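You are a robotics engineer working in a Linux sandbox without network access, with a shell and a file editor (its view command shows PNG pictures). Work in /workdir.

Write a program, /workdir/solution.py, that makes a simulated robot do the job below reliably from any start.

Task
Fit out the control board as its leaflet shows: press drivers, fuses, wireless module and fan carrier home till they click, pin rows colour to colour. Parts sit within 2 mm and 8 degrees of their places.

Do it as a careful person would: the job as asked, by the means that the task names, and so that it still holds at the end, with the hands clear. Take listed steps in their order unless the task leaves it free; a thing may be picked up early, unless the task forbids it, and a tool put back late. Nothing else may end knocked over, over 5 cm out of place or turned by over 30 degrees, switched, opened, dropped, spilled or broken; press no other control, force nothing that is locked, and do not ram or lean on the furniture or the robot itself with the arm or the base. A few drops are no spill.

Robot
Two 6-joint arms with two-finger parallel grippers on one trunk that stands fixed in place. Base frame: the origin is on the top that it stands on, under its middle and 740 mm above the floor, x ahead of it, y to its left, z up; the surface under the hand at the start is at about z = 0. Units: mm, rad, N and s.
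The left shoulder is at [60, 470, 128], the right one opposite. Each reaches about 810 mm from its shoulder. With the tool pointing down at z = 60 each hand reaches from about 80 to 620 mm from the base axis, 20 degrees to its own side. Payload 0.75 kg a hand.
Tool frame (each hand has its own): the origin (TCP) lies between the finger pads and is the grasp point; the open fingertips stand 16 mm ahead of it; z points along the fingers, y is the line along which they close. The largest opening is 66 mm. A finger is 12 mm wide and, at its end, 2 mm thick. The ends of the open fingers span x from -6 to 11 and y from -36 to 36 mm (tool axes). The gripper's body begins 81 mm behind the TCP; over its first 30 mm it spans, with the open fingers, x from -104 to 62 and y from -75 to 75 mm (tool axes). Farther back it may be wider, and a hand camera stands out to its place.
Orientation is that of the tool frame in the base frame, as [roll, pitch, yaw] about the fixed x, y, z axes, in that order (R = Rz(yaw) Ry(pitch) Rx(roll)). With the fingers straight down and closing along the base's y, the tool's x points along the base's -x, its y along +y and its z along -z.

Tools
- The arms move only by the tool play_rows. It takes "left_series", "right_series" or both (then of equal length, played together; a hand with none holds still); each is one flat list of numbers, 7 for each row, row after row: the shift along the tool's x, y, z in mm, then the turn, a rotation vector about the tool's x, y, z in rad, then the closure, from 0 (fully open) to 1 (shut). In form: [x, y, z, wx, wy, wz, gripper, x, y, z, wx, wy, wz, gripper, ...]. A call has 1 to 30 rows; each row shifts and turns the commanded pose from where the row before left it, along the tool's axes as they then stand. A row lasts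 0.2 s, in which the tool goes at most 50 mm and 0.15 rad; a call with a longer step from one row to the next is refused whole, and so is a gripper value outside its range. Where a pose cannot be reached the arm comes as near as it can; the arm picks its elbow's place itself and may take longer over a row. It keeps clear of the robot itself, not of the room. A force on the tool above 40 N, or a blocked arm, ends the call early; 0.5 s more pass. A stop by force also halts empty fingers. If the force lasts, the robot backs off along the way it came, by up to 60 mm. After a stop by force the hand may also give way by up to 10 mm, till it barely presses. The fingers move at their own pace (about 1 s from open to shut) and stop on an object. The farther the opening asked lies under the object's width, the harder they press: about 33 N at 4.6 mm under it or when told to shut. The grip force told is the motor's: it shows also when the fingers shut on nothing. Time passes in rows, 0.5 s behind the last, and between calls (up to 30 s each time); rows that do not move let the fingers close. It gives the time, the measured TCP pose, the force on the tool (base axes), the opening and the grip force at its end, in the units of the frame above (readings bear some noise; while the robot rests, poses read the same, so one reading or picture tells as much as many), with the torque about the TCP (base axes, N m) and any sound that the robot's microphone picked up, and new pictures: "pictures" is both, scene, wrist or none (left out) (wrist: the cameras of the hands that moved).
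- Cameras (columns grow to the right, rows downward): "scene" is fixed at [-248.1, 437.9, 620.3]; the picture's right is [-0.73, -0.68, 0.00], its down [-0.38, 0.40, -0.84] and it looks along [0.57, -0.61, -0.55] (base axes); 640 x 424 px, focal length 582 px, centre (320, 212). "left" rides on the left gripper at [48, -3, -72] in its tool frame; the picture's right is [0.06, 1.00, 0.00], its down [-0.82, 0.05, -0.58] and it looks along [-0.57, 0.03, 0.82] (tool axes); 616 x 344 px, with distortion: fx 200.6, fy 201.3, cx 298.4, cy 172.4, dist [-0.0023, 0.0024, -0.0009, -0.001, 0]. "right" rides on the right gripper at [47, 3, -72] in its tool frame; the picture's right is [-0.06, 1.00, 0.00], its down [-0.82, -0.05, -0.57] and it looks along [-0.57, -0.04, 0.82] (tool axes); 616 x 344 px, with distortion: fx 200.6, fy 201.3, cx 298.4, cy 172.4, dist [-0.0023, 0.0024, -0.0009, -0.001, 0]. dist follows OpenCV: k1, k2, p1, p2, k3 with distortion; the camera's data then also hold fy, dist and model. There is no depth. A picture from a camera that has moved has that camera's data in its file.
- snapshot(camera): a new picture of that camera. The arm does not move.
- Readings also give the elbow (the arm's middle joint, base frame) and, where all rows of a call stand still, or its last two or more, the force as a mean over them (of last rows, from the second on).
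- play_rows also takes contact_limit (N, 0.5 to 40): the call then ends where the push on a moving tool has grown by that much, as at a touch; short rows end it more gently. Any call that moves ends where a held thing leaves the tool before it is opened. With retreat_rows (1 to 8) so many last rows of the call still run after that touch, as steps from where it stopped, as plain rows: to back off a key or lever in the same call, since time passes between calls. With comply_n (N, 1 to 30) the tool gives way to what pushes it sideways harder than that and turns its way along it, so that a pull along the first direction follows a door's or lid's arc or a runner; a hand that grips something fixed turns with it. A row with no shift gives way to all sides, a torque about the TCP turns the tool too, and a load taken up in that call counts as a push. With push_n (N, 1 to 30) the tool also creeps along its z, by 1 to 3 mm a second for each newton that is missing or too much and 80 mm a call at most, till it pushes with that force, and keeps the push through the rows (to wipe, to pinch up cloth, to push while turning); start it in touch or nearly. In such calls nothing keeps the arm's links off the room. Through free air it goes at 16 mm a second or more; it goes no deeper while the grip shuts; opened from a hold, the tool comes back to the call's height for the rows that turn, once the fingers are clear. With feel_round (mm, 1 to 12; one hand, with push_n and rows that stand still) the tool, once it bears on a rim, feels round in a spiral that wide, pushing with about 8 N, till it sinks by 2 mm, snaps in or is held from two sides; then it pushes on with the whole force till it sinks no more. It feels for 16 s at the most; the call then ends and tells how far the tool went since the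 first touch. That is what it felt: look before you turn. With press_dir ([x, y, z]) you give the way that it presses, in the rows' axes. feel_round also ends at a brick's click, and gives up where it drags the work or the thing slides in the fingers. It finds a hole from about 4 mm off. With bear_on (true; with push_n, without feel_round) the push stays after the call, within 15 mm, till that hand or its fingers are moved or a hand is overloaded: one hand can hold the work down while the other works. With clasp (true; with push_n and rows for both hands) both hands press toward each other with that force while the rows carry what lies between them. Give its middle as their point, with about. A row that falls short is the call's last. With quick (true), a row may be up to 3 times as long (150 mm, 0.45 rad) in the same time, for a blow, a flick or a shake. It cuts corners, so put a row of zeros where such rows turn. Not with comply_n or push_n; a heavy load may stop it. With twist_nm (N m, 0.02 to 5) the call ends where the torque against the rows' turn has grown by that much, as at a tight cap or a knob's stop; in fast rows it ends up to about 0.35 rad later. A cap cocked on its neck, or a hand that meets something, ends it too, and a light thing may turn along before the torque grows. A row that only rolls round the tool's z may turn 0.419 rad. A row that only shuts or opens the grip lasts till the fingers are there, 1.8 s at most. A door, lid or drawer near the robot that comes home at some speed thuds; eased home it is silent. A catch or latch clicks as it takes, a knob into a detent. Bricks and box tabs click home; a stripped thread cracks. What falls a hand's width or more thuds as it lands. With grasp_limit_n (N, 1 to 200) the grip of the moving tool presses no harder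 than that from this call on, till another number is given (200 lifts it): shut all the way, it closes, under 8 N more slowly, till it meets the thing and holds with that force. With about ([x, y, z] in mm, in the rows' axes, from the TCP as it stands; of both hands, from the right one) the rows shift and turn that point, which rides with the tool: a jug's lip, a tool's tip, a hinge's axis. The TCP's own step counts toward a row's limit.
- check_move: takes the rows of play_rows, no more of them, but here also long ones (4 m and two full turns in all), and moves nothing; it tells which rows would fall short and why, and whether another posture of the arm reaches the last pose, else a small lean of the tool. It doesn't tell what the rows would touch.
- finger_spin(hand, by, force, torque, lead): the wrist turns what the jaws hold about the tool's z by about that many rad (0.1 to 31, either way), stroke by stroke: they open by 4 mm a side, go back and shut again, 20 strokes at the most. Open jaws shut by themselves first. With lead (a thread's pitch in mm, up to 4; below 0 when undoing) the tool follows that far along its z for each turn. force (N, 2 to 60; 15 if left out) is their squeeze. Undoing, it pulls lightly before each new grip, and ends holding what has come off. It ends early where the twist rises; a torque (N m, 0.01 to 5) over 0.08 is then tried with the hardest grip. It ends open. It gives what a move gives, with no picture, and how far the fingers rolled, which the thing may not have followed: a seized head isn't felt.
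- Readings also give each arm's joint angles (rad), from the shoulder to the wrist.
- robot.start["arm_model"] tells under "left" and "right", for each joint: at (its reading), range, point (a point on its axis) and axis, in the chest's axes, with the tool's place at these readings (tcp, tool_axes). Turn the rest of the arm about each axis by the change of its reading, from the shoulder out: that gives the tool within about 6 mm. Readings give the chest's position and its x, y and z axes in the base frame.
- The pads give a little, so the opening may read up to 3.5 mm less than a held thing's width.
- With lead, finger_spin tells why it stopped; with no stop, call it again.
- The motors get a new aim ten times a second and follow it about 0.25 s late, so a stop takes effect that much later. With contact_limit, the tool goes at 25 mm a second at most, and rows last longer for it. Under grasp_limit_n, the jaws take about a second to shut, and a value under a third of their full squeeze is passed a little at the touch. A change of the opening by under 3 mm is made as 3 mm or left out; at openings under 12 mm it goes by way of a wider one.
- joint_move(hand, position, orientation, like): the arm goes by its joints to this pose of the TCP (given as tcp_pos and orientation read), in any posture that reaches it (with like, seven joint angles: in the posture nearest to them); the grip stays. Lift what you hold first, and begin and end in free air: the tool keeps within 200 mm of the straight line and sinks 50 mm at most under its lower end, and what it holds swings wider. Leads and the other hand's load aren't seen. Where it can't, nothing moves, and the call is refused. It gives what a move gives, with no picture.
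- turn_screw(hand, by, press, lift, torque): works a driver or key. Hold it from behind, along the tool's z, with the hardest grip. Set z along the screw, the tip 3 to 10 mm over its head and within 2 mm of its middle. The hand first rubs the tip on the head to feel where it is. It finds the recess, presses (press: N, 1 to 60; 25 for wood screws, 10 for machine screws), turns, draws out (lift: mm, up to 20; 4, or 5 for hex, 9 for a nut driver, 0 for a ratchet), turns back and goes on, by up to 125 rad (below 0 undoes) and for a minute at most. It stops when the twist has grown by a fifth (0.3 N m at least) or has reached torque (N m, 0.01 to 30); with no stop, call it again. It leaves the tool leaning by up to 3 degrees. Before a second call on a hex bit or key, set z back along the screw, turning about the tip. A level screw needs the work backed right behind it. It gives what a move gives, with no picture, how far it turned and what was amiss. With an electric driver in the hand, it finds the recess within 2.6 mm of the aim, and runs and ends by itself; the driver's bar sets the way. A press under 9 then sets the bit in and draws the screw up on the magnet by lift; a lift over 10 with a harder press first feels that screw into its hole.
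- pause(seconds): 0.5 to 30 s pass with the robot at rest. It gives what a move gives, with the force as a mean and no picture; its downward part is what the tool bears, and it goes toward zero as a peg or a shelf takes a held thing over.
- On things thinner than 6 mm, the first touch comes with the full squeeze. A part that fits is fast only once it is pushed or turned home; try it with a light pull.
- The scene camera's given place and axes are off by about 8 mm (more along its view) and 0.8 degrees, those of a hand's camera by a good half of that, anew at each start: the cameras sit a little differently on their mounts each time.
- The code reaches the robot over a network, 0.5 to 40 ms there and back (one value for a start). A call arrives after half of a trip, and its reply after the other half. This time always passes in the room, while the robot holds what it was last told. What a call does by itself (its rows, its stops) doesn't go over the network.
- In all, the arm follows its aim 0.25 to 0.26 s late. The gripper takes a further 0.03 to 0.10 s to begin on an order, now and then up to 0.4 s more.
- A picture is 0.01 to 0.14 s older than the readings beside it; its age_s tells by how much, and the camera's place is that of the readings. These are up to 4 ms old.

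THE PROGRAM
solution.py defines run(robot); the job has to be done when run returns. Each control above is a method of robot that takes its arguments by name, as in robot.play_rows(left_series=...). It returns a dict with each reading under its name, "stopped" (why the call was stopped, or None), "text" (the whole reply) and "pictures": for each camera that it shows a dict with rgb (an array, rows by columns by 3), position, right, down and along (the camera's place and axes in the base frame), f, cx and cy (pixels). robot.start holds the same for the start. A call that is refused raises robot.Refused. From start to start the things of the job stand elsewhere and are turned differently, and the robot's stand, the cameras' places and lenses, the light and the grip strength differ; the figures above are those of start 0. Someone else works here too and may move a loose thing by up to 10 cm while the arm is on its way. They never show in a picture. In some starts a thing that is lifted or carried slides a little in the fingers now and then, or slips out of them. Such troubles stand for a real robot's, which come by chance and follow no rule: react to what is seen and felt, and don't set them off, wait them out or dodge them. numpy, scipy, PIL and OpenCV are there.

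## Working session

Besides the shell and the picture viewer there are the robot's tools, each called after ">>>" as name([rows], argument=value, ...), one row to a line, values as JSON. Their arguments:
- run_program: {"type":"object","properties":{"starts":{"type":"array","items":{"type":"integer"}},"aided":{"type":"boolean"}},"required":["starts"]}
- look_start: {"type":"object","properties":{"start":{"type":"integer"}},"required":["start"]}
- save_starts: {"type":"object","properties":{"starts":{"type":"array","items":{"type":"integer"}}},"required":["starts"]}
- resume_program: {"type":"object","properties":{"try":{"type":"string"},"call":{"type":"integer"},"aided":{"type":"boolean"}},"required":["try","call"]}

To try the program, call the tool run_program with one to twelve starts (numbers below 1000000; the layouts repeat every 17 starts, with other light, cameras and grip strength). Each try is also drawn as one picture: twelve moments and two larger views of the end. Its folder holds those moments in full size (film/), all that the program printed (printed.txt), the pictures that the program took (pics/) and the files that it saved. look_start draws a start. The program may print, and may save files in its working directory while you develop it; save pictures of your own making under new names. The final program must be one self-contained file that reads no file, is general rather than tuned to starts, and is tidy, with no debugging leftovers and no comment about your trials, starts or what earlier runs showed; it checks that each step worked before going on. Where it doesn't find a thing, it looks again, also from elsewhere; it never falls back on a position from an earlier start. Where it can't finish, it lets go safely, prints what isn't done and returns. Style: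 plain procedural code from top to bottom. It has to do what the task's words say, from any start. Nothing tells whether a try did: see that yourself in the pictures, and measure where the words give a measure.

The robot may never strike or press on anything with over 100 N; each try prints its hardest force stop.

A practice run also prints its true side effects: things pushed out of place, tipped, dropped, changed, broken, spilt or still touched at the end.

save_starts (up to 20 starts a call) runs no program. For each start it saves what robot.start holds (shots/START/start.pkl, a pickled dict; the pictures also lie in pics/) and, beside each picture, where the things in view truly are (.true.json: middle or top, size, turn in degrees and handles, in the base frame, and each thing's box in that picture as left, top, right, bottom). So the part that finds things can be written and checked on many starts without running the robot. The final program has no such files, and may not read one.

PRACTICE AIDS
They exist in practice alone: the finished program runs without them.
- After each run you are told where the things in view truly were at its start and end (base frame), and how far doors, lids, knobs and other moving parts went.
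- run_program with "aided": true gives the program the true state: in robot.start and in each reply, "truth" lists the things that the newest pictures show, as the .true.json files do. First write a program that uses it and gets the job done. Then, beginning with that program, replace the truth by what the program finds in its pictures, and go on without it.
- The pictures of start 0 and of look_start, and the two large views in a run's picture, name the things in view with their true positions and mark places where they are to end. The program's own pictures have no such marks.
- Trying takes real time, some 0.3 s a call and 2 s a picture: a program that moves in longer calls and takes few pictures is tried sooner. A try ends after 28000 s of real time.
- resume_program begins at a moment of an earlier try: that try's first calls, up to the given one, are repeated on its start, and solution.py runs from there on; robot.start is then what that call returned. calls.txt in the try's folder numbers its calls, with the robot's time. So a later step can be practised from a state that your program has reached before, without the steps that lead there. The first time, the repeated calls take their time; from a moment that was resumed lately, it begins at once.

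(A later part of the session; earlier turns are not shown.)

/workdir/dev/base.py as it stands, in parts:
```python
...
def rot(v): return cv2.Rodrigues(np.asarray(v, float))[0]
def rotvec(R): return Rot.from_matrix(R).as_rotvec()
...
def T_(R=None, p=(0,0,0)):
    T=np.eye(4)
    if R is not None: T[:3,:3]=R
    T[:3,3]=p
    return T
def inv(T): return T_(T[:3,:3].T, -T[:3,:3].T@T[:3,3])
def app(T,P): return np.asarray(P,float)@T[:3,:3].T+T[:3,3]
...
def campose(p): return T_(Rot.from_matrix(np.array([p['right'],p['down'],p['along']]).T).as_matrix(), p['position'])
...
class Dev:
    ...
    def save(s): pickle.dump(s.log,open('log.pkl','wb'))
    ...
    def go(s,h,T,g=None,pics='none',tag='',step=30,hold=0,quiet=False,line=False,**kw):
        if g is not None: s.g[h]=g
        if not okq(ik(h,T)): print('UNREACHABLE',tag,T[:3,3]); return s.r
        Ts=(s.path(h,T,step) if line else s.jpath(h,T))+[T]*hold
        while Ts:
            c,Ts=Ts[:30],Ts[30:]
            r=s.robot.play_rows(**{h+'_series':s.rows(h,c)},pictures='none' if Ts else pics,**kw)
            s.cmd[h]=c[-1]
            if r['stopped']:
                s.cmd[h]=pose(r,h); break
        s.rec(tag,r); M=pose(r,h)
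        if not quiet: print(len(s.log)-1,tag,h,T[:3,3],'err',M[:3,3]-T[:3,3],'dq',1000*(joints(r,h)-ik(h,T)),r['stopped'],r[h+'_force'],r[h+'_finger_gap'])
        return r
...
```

```bash
cd /workdir; grep -E "UNREACH|stopped" runs/005_start0/printed.txt | cut -c1-200
cat > lsheet.py <<'EOF'
import sys,pickle,cv2,numpy as np
# lsheet.py log out cols scale x0,y0,x1,y1 sel...   sel: tag or index[:cam]
L=pickle.load(open(sys.argv[1],'rb')); out=sys.argv[2]; cols=int(sys.argv[3]); sc=float(sys.argv[4]); x0,y0,x1,y1=map(int,sys.argv[5].split(','))
ims=[]
for sel in sys.argv[6:]:
    sel,_,cam=sel.partition(':')
    for i,e in enumerate(L):
        if sel==str(i) or sel==e['tag']:
            for c,p in (e['r'].get('pictures') or {}).items():
                if cam and c!=cam: continue
                im=p['rgb'][:,:,::-1]
                if c!='scene': im=im[::-1,::-1]
                im=cv2.resize(np.ascontiguousarray(im[y0:y1,x0:x1]),None,fx=sc,fy=sc,interpolation=cv2.INTER_CUBIC if sc>=1 else cv2.INTER_AREA)
                cv2.putText(im,f"{i} {e['tag']} {c}",(4,14),0,0.5,(0,255,255),1); ims.append(im)
h=max(i.shape[0] for i in ims); w=max(i.shape[1] for i in ims)
ims=[cv2.copyMakeBorder(i,0,h-i.shape[0],0,w-i.shape[1],cv2.BORDER_CONSTANT) for i in ims]
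while len(ims)%cols: ims.append(np.zeros_like(ims[0]))
cv2.imwrite(out,np.vstack([np.hstack(ims[i:i+cols]) for i in range(0,len(ims),cols)]))
EOF
python3 lsheet.py runs/005_start0/log.pkl v/a.png 6 3 265,125,365,225 gold wl blue fuse
```

```text
36 gold right [ 366.55 -151.71   39.04] err [-13.35  27.61 -13.84] dq [ 50.08  78.41 -80.43  37.49  45.33 530.31] stopped in row 7 (right hand): the force on the tool passed its limit at 40 N (the rea
37 gold right [ 362.66 -160.03   27.03] err [-6.96 39.03  0.37] dq [  80.52  107.66 -212.38 -129.41  220.77  476.9 ] stopped in row 5 (right hand): the force on the tool passed its limit at 40 N (the 
38 gold right [ 379.   -157.15   36.35] err [-19.2   41.15  -1.45] dq [ 73.9   17.6   -9.59  72.84 -68.73 188.98] stopped in row 7 (right hand): the force on the tool passed its limit at 51 N (the rea
39 gold right [ 345.68 -109.46   30.32] err [ -1.88 -13.34   5.28] dq [ -131.27   -73.72    62.93   314.12   -71.54 -1236.37] stopped in row 10 (right hand): the force on the tool passed its limit at 
UNREACHABLE wl [355.83  -2.    48.5 ]
```

View /workdir/v/a.png

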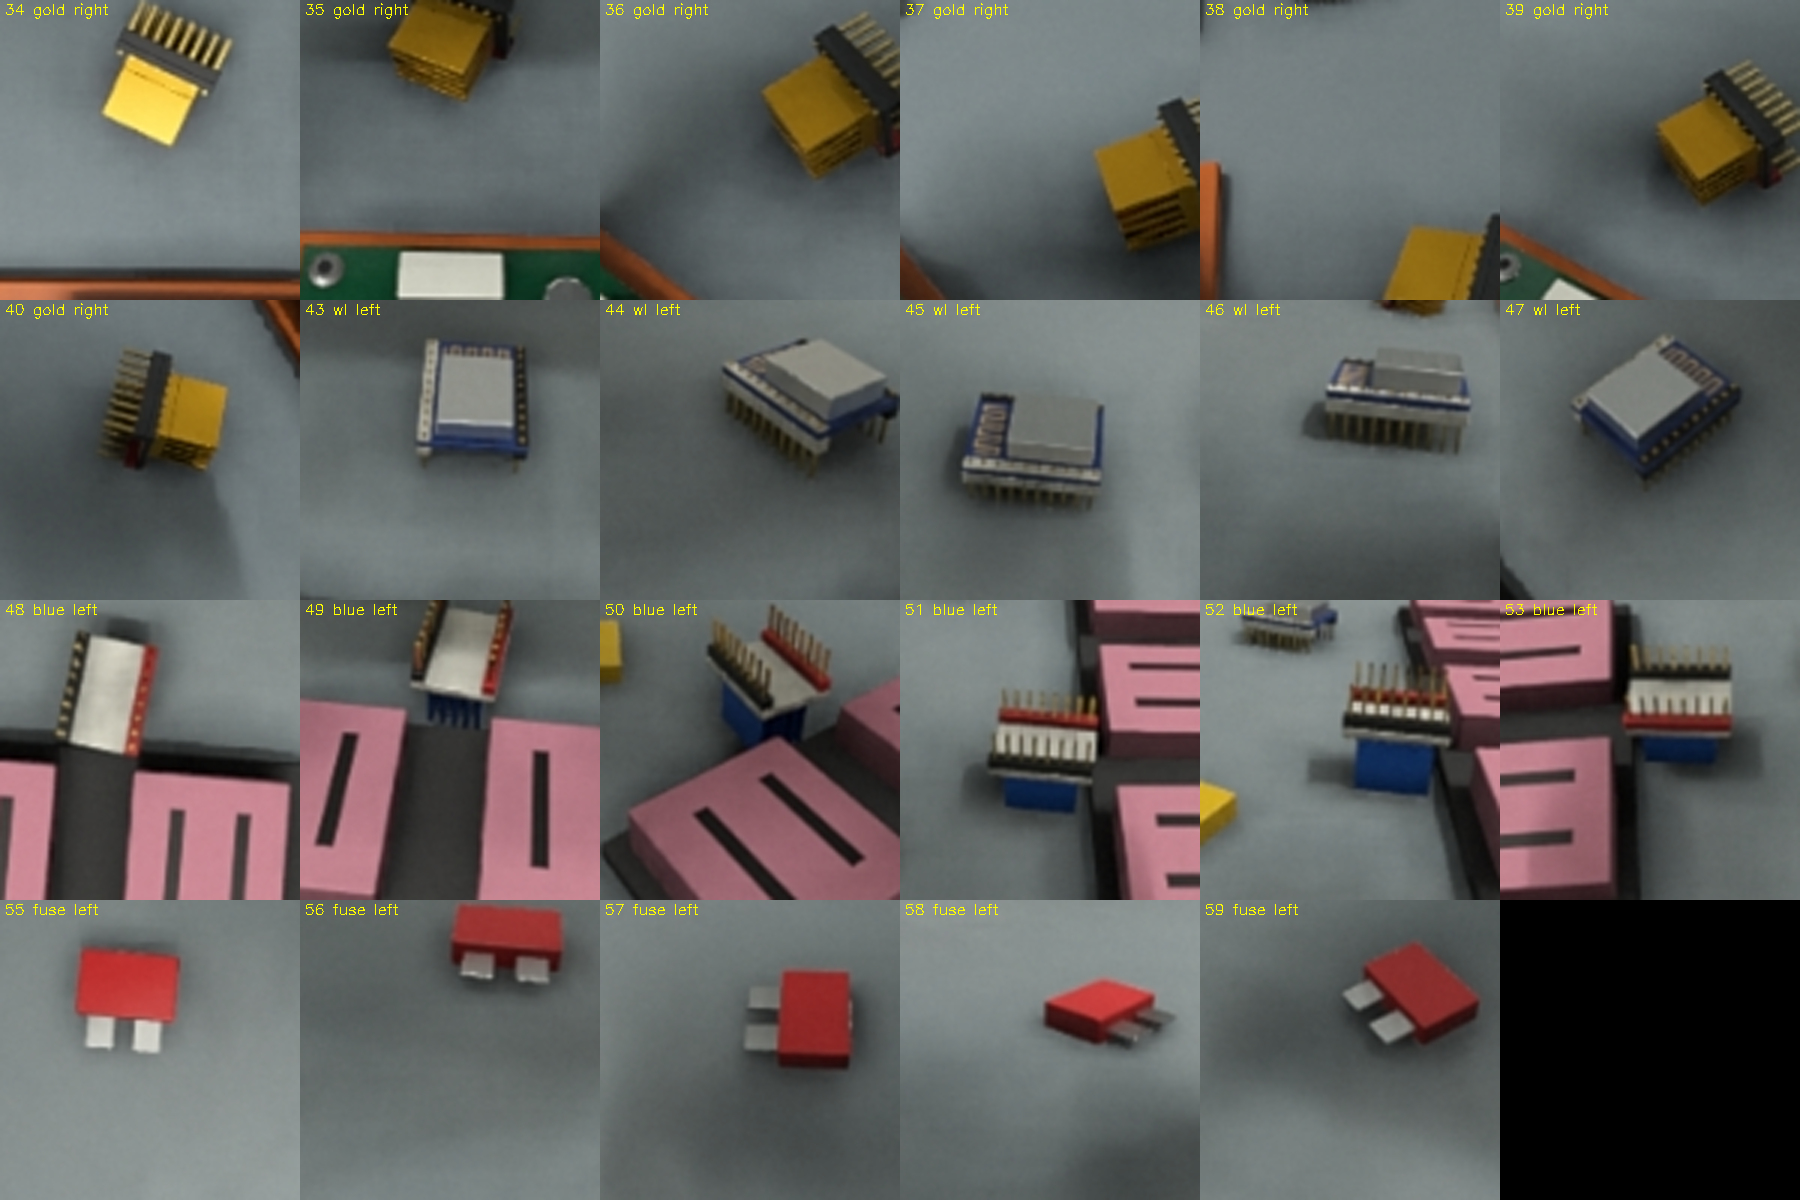

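```bash
cd /workdir; python3 lsheet.py runs/005_start0/log.pkl v/a.png 4 1.5 160,40,460,260 board; python3 lsheet.py runs/005_start0/log.pkl v/b.png 4 1.2 130,0,500,300 fan grip
```

```text
(no output)
```

View /workdir/v/a.png

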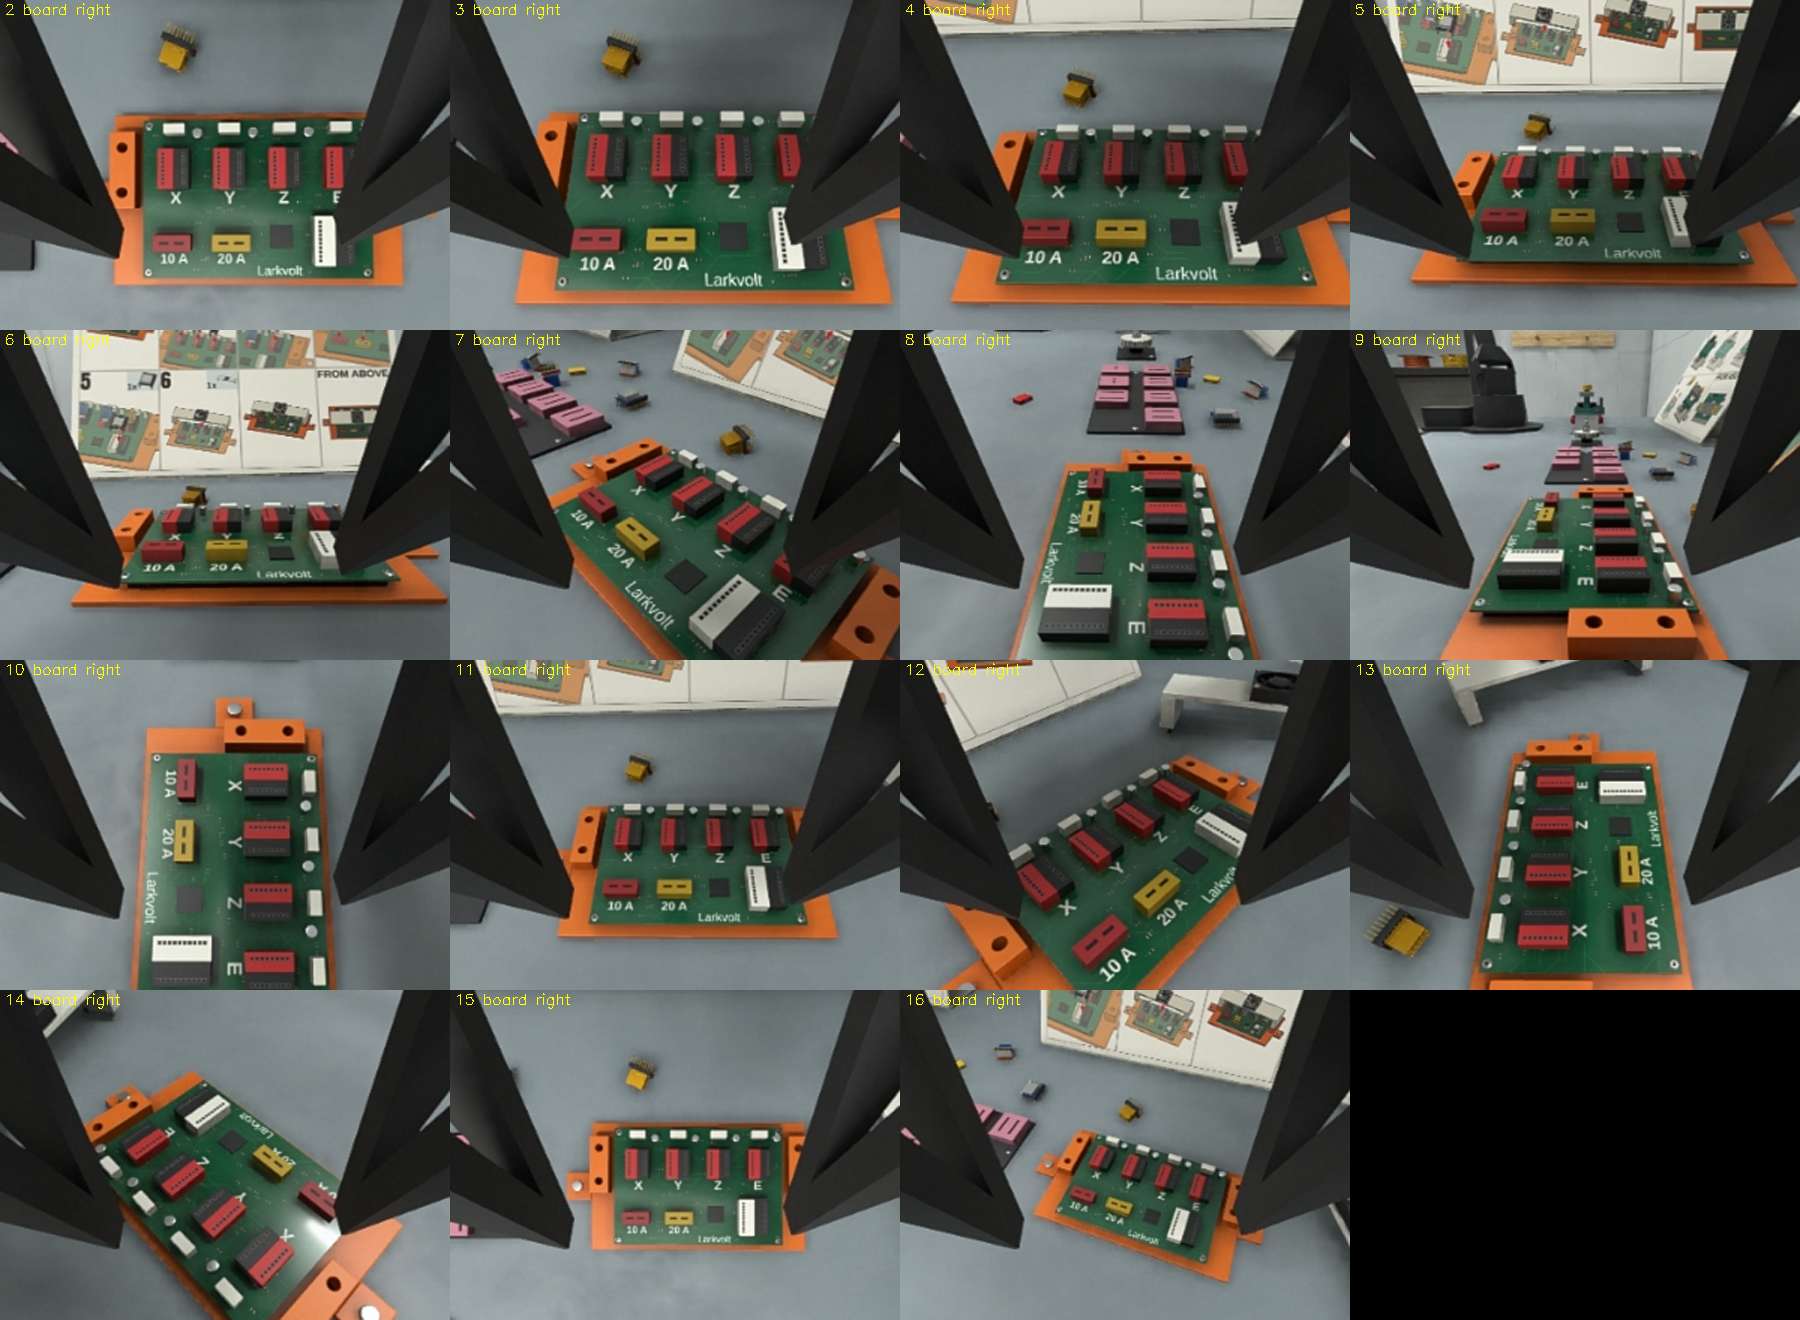

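View /workdir/v/b.png

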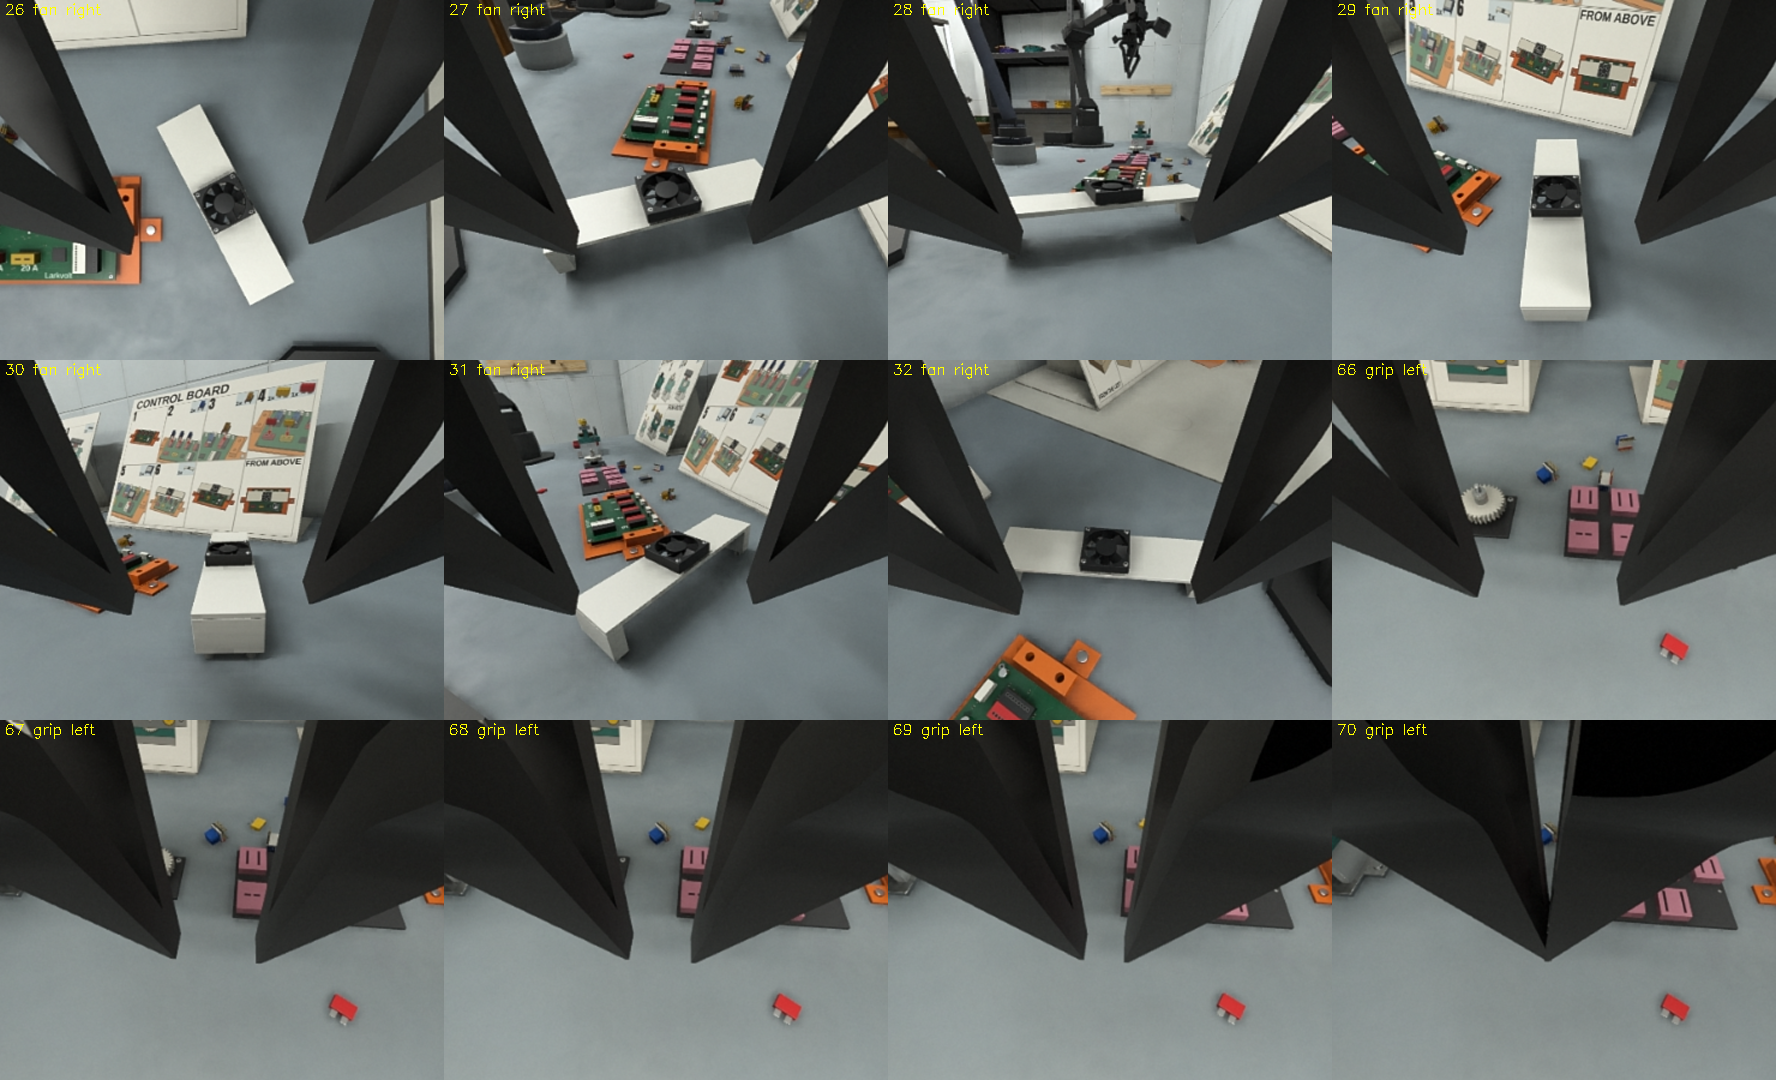

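```bash
cd /workdir; cat > dev/eng.py <<'EOF'
from base import *
cv2.setNumThreads(1)
def project(cam,P):
    x,y=P[...,0]/P[...,2],P[...,1]/P[...,2]
    k1,k2,p1,p2,k3=cam.get('dist',np.zeros(5)); r2=x*x+y*y; g=1+k1*r2+k2*r2*r2
    return np.stack([cam['f']*(x*g+2*p1*x*y+p2*(r2+2*x*x))+cam['cx'],cam.get('fy',cam['f'])*(y*g+2*p2*x*y+p1*(r2+2*y*y))+cam['cy']],-1)
def unproject(cam,u,v):
    x,y=(u-cam['cx'])/cam['f'],(v-cam['cy'])/cam.get('fy',cam['f'])
    k1,k2,p1,p2,k3=[float(a) for a in cam.get('dist',np.zeros(5))]; r2=x*x+y*y; g=1-k1*r2-k2*r2*r2
    x,y=x*g-2*p1*x*y-p2*(r2+2*x*x),y*g-2*p2*x*y-p1*(r2+2*y*y)
    return np.stack([x,y,np.ones_like(x)],-1)
CORN=np.array([[i,j,k] for i in (0,1) for j in (0,1) for k in (0,1)])
def corners(B): return B[:,None,0:3]*(1-CORN)+B[:,None,3:6]*CORN
def roi_of(cam,B,T,pad=6):
    P=app(T,corners(B).reshape(-1,3)); P[:,2]=np.maximum(P[:,2],10); uv=project(cam,P); H,W=cam['rgb'].shape[:2]
    lo=np.clip(np.floor(uv.min(0))-pad,0,[W,H]).astype(int); hi=np.clip(np.ceil(uv.max(0))+pad,0,[W,H]).astype(int)
    return lo[0],lo[1],hi[0],hi[1]
def rays(cam,roi,S):
    u=(roi[0]-0.5+(np.arange((roi[2]-roi[0])*S)+0.5)/S).astype(np.float32); v=(roi[1]-0.5+(np.arange((roi[3]-roi[1])*S)+0.5)/S).astype(np.float32)
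    return unproject(cam,*np.meshgrid(u,v))
def cast(cam,B,T,roi,S,ry):
    """label image (3*box+axis+1, 0 = nothing) and depth"""
    o=inv(T)[:3,3]; d=cv2.transform(ry,T[:3,:3].T.astype(np.float32)); d=[1/(c+np.float32(1e-9)) for c in cv2.split(d)]
    P=app(T,corners(B)); ok=P[...,2].min(1)>5; P[...,2]=np.maximum(P[...,2],5); uv=(project(cam,P)-roi[:2]+0.5)*S
    lo=np.maximum(uv.min(1)-1,0).astype(int); hi=np.maximum(uv.max(1)+2,0).astype(int)
    lab=np.zeros(ry.shape[:2],np.int32); z=np.full(ry.shape[:2],1e4,np.float32)
    rel=(B[:,:6]-np.tile(o,2)).astype(np.float32)
    for i in np.nonzero(ok)[0]:
        w=(slice(lo[i,1],hi[i,1]),slice(lo[i,0],hi[i,0])); zz=z[w]
        if zz.size==0: continue
        a=[rel[i,k]*d[k][w] for k in range(3)]; b=[rel[i,k+3]*d[k][w] for k in range(3)]
        n=[np.minimum(a[k],b[k]) for k in range(3)]
        near=np.maximum(np.maximum(n[0],n[1]),n[2])
        far=np.minimum(np.minimum(np.maximum(a[0],b[0]),np.maximum(a[1],b[1])),np.maximum(a[2],b[2]))
        hit=(near<far)&(near<zz)
        np.copyto(zz,near,where=hit); np.copyto(lab[w],3*i+1+(near==n[1])+2*(near==n[2]),where=hit,casting='unsafe')
    return np.minimum(lab,3*len(B)),z
def blur(a,s): return cv2.GaussianBlur(a,(0,0),s) if s>0 else a
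def shrink(a,S): return cv2.resize(a,(a.shape[1]//S,a.shape[0]//S),interpolation=cv2.INTER_AREA) if S>1 else a
def grow(a,S): return cv2.resize(a,(a.shape[1]*S,a.shape[0]*S),interpolation=cv2.INTER_NEAREST) if S>1 else a
def box(c,s,m): return [c[0]-s[0]/2,c[1]-s[1]/2,c[2],c[0]+s[0]/2,c[1]+s[1]/2,c[2]+s[2],m]
def overlay(cam,B,T,roi=None,sc=4):
    roi=roi or roi_of(cam,B,T,10); lab,z=cast(cam,B,T,roi,sc,rays(cam,roi,sc))
    im=cv2.resize(np.ascontiguousarray(cam['rgb'][roi[1]:roi[3],roi[0]:roi[2],::-1]),None,fx=sc,fy=sc,interpolation=cv2.INTER_CUBIC)
    e=np.zeros(lab.shape,bool); e[:,:-1]|=lab[:,1:]!=lab[:,:-1]; e[:-1]|=lab[1:]!=lab[:-1]
    im[e]=(im[e]*0.35+np.array([255,255,0])*0.65).astype(np.uint8)
    return np.ascontiguousarray(im[::-1,::-1])
def tile(ims,cols,name):
    h=max(i.shape[0] for i in ims); w=max(i.shape[1] for i in ims)
    ims=[cv2.copyMakeBorder(i,0,h-i.shape[0],0,w-i.shape[1],cv2.BORDER_CONSTANT) for i in ims]
    while len(ims)%cols: ims.append(np.zeros_like(ims[0]))
    cv2.imwrite(name,np.vstack([np.hstack(ims[i:i+cols]) for i in range(0,len(ims),cols)]))
def paint(obs,g,valid,S,sig,col=None,its=3):
    """fit one colour per group; background from the surroundings; returns predicted picture"""
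    n=int(g.max())+1 if col is None else len(col); w=grow(valid,S).ravel(); gr=g.ravel()
    cnt=np.bincount(gr,w,n)+1e-3
    out=shrink((g==0).astype(np.float32),S); far=(blur(out,sig+0.4)>0.97)*valid+1e-6
    bg=(blur(obs*far[...,None],2.0)+1e-3*blur(obs*far[...,None],8.0))/(blur(far,2.0)+1e-3*blur(far,8.0))[...,None]
    bg=(bg*out[...,None]).astype(np.float32)
    def mean(r): r=grow(r,S).reshape(-1,3); return np.stack([np.bincount(gr,r[:,k]*w,n) for k in range(3)],1)/cnt[:,None]
    if col is None: col=mean(obs).astype(np.float32)
    for it in range(its+1):
        col[0]=0; pred=blur(shrink(col[g],S)+bg,sig)
        if it<its: col=np.clip(col+1.2*mean(np.clip(obs-pred,-40,40)),0,255).astype(np.float32)
    return pred,col,bg
def normal_eq(cam,B,T,S=2,extra=0.,valid=None,roi=None,sig=0.7,col=None,groups=None):
    roi=roi or roi_of(cam,B,T); ry=rays(cam,roi,S); lab,z=cast(cam,B,T,roi,S,ry)
    g=lab if groups is None else groups[lab]
    w=(slice(roi[1],roi[3]),slice(roi[0],roi[2])); obs=cam['rgb'][w].astype(np.float32)
    v=np.ones(obs.shape[:2],np.float32) if valid is None else valid[w].astype(np.float32)
    pred,col,bg=paint(obs,g,v,S,sig,col)
    res=(obs-pred)*v[...,None]; k=int(2*(extra+1))*2+1
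    zz=cv2.erode(z[S//2::S,S//2::S].copy(),np.ones((k,k),np.uint8))
    res=res-blur(res,2.5+2*extra)*0.8
    wt=1/(1+blur((res**2).sum(2),1.0)/30.**2)*v*(zz<5e3)
    res=blur(res,extra); pb=blur(pred,extra)
    gx=cv2.Sobel(pb,-1,1,0,ksize=1)*0.5; gy=cv2.Sobel(pb,-1,0,1,ksize=1)*0.5
    m=(wt>0.02)&((gx**2+gy**2).sum(2)>4)
    r=ry[S//2::S,S//2::S][m]; iz=1/zz[m]; x,y=r[:,0],r[:,1]; o=np.zeros_like(x)
    Ju=np.stack([iz,o,-x*iz,-x*y,1+x*x,-y],1)*cam['f']; Jv=np.stack([o,iz,-y*iz,-1-y*y,x*y,x],1)*cam['f']
    J=-(gx[m][:,:,None]*Ju[:,None]+gy[m][:,:,None]*Jv[:,None]); sw=np.sqrt(wt[m])
    J=(J*sw[:,None,None]).reshape(-1,6).astype(float); e=(res[m]*sw[:,None]).ravel()
    return J,e,dict(roi=roi,pred=pred,obs=obs,m=m,sw=sw,col=col,bg=bg,g=g,ry=ry,lab=lab,v=v)
def step(T,d): return T_(rot(d[3:]),d[:3])@T
def refine(cam,B,T,sched,S=2,valid=None,groups=None):
    for ex in sched:
        J,e,info=normal_eq(cam,B,T,S,ex,valid,groups=groups)
        H=J.T@J; T=step(T,np.linalg.solve(H+1e-6*np.diag(np.diag(H)),J.T@e))
    return T,np.sqrt(np.mean(e**2))
EOF
cat > dev/fitboard0.py <<'EOF'
from eng import *
import time
L=pickle.load(open('/workdir/runs/005_start0/log.pkl','rb'))
ims=[]
for i in (2,15,10):
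    p=L[i]['r']['pictures']['right']; C=campose(p)
    X,Y=np.meshgrid(np.arange(281+80,281-80,-.25),np.arange(-166+130,-166-130,-.25),indexing='ij')
    uv=project(p,app(inv(C),np.stack([X,Y,0*X+15],-1))).astype(np.float32)
    im=cv2.remap(np.ascontiguousarray(p['rgb'][:,:,::-1]),uv[...,0],uv[...,1],cv2.INTER_CUBIC); ims.append(im)
m=np.stack([e['r']['pictures']['right']['rgb'].max(2) for e in L if 'right' in (e['r'].get('pictures') or {})])
f=np.percentile(m,75,axis=0); fm=(f<62).astype(np.uint8); fm=cv2.dilate(cv2.morphologyEx(fm,cv2.MORPH_CLOSE,np.ones((9,9))),np.ones((7,7)))
np.save('/workdir/dev/fm0r.npy',fm)
ims.append(np.dstack([np.maximum(f,fm*100).astype(np.uint8)]*3))
tile(ims,2,'/workdir/v/a.png')
EOF
cd dev; python3 fitboard0.py
```

```text
(no output)
```

View /workdir/v/a.png

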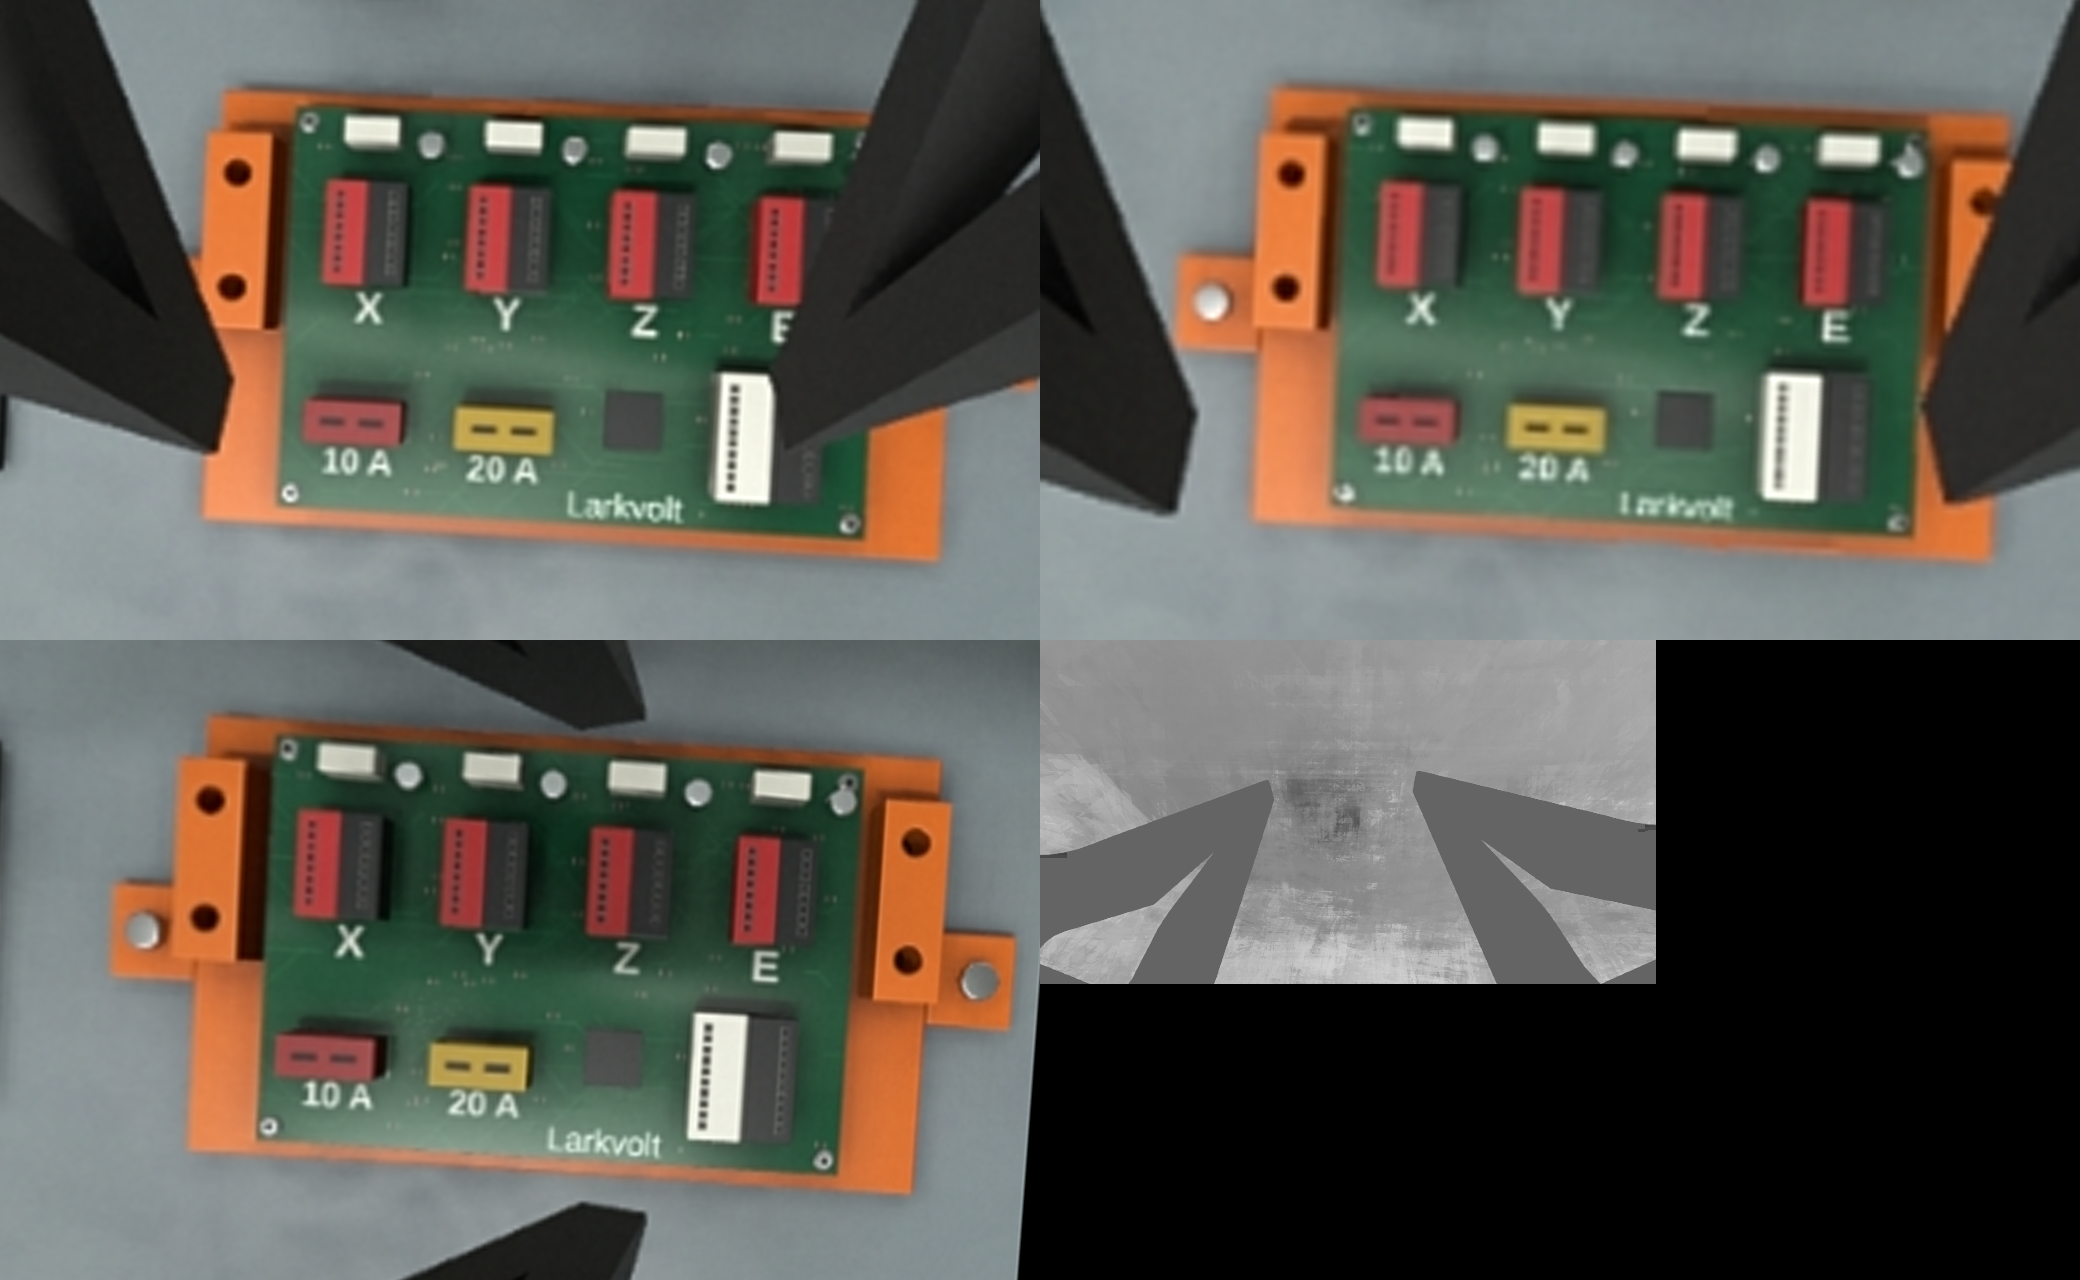

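```bash
cd /workdir/dev; cat > shapefit.py <<'EOF'
from eng import *
def shapefit(mk,par,views,free,iters,S=3,extra=0.,dh=0.25,verbose=True):
    """views: list of dict(cam,T,valid). mk(par)->(B,groups)"""
    par=dict(par)
    for it in range(iters):
        B,G=mk(par); n=len(free); Hs=np.zeros((n,n)); bs=np.zeros(n); keep=[]; tot=[]
        for V in views:
            cam=V['cam']; J,e,I=normal_eq(cam,B,V['T'],S,extra,V.get('valid'),groups=G); cols=[]
            col=np.zeros((max(len(I['col']),(G.max()+1) if G is not None else 3*len(B)+1),3),np.float32); col[:len(I['col'])]=I['col']
            for k in free:
                ims=[]
                for sg in (1,-1):
                    q=dict(par); q[k]+=sg*dh; B2,G2=mk(q); lab,_=cast(cam,B2,V['T'],I['roi'],S,I['ry']); g=lab if G2 is None else G2[lab]
                    out=shrink((g==0).astype(np.float32),S); 
                    if 'bgc' not in I:
                        o0=shrink((I['g']==0).astype(np.float32),S); I['bgc']=blur(I['bg'],2)/(blur(o0,2)+1e-6)[...,None]
                    ims.append(shrink(col[g],S)+I['bgc']*out[...,None])
                d=blur(blur((ims[0]-ims[1])/(2*dh),0.7),extra); cols.append((d[I['m']]*I['sw'][:,None]).ravel())
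            A=np.array(cols).T.astype(float); H=J.T@J; K=np.linalg.solve(H,J.T@A); k0=np.linalg.solve(H,J.T@e)
            Hs+=A.T@A-A.T@J@K; bs+=A.T@e-A.T@J@k0; keep.append((K,k0)); tot.append(np.sqrt(np.mean(e**2)))
        d=np.linalg.solve(Hs+np.eye(n)*3000,bs); d=np.clip(d*1.3,-1,1)
        for k,x in zip(free,d): par[k]+=x
        for V,(K,k0) in zip(views,keep): V['T']=step(V['T'],k0-K@d)
        if verbose: print(it,'rms',np.round(np.mean(tot),2),'maxd',np.abs(d).max().round(2),flush=True)
    return par
def grouping(B):
    g=np.zeros(3*len(B)+1,np.int32); ids={}
    for i,b in enumerate(B):
        for k in range(3): g[3*i+1+k]=ids.setdefault((b[6],k),len(ids)+1)
    return g
EOF
cat > fitboard1.py <<'EOF'
from shapefit import *
import time
L=pickle.load(open('/workdir/runs/005_start0/log.pkl','rb')); valid=1-np.load('fm0r.npy')
par=dict(fx0=-53,fx1=53,fy=90,fz=3,px=48,py=70,pz=11,pt=1.6,sx=18,sp=34,sl=24.5,sw=19.2,sz=19.5,hx=-26,hy1=51,hy2=17,hw=9.5,hl=23,hz=19,
 wx=-25,wy=-44,wl=29.6,ww=24.3,wz=19.5,cx=-23,cy=-14,cs=14,cz=12.5,kx=42,kw=6,kl=13,kz=18,ky=0,ox=18,oy=82,ol=46,ow=15,oz=18,ty=100,tw=22,tz=3,tx=0,hd=13.5,hs=5.4,hox=18,hoy=82,sd=4.6,sll=6,slw=1.4,hh=1.2,sy=0)
def mk(p):
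    B=[[p['fx0'],-p['fy'],0,p['fx1'],p['fy'],p['fz'],1],[-p['px'],-p['py'],p['pz']-p['pt'],p['px'],p['py'],p['pz'],2]]
    z=p['pz']; m=10
    def sock(x,y,l,w,top,n,row,m):
        B.append([x-l/2,y,z,x+l/2,y+w/2,top,m]); B.append([x-l/2,y-w/2,z,x+l/2,y,top,m+1])
        for i in range(n): B.append(box([x+(i-(n-1)/2)*2.54,y+row/2,top],[p['hh'],p['hh'],0.02],3))
    for i in range(4):
        y=(1.5-i)*p['sp']; sock(p['sx'],y+p['sy'],p['sl'],p['sw'],p['sz'],8,12.7,10+3*i)
        B.append(box([p['kx'],y+p['ky'],z],[p['kw'],p['kl'],p['kz']-z],12+3*i))
    sock(p['wx'],p['wy'],p['wl'],p['ww'],p['wz'],10,17.78,30)
    for y,m in ((p['hy1'],32),(p['hy2'],33)):
        B.append(box([p['hx'],y,z],[p['hw'],p['hl'],p['hz']-z],m))
        for s in (1,-1): B.append(box([p['hx'],y+s*p['sd'],p['hz']],[p['slw'],p['sll'],0.02],4))
    B.append(box([p['cx'],p['cy'],z],[p['cs'],p['cs'],p['cz']-z],34))
    for s,m in ((1,35),(-1,36)):
        B.append(box([p['ox'],s*p['oy'],p['fz']],[p['ol'],p['ow'],p['oz']-p['fz']],m))
        B.append(box([p['tx'],s*p['ty'],0],[p['tw'],p['tw'],p['tz']],m+2))
        for t in (1,-1): B.append(box([p['hox']+t*p['hd'],s*p['hoy'],p['oz']],[p['hs'],p['hs'],0.02],5))
    B=np.array(B,float); return B,grouping(B)
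if __name__=='__main__':
    B,G=mk(par); views=[]
    W=T_(Rz(-3),[281,-170,5])
    for i,e in enumerate(L):
        if e['tag'] in('board','boardnear'):
            cam=e['r']['pictures']['right']; t=time.time()
            T,r=refine(cam,B,inv(campose(cam))@W,[5,5,5,4,3,3,2,2,1,1,0.5,0,0],2,valid,G)
            Wi=campose(cam)@T; print(i,Wi[:3,3],np.degrees(rotvec(Wi[:3,:3])),round(r,1),round(time.time()-t,2)); views.append(dict(cam=cam,T=T,valid=valid,i=i))
    pickle.dump((par,views),open('board1.pkl','wb'))
    tile([overlay(V['cam'],B,V['T'],sc=2) for V in views[:12]],4,'../v/a.png')
EOF
python3 fitboard1.py
```

```text
2 [ 281.8  -171.36    6.17] [-7.73 -3.25 -2.61] 11.4 0.35
3 [ 280.49 -169.35    4.07] [-2.51 -2.45 -4.19] 10.7 0.41
4 [ 279.61 -169.6     3.78] [-0.97 -3.5  -3.75] 10.1 0.4
5 [ 282.41 -170.32    3.18] [-1.12 -1.62 -6.4 ] 10.0 0.29
6 [ 281.28 -170.27    3.97] [ 2.01 -3.78 -2.99] 10.1 0.25
7 [ 283.55 -167.21    1.65] [ 0.78 -1.47 -3.08] 10.0 0.74
8 [ 282.57 -168.95    5.7 ] [-2.34 -1.57 -2.9 ] 11.1 0.51
9 [ 281.52 -166.49    2.88] [-0.96  3.02 -2.59] 11.6 0.34
10 [ 282.74 -168.08    4.16] [-6.95 -4.35 -3.23] 11.0 0.45
11 [ 280.02 -174.      1.17] [-4.88 -4.13 -4.9 ] 10.8 0.27
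12 [ 276.64 -172.18    5.6 ] [ 4.82 -2.06 -2.41] 10.4 0.66
13 [ 277.58 -171.55   12.06] [ 2.23  0.27 -3.67] 10.5 0.48
14 [ 281.03 -171.46   11.1 ] [ 3.78  0.04 -4.47] 10.7 0.62
15 [ 281.65 -175.1    11.27] [-11.54  -1.39  -2.67] 11.4 0.22
16 [ 282.02 -176.05    3.81] [-3.08 -4.91 -4.65] 10.4 0.23
17 [ 279.58 -174.04    1.06] [-1.56 -4.64 -3.49] 10.5 0.82
18 [ 278.17 -172.56    7.52] [ 5.39  0.12 -3.28] 11.0 0.62
19 [ 279.68 -175.56    5.85] [ 1.71  3.07 -3.56] 10.8 0.95
20 [ 280.69 -167.11   -0.11] [-2.87  1.72 -2.61] 11.5 0.6
21 [ 277.26 -174.05    6.41] [ 2.03 -0.36 -0.69] 9.8 0.53
22 [ 276.46 -174.98    3.5 ] [ 4.28  3.46 -3.01] 10.5 0.58
23 [ 281.12 -168.88    5.77] [-1.74 -2.71 -4.51] 10.1 0.54
24 [ 281.77 -169.19    2.73] [-5.1   4.62 -3.08] 9.9 0.58
```

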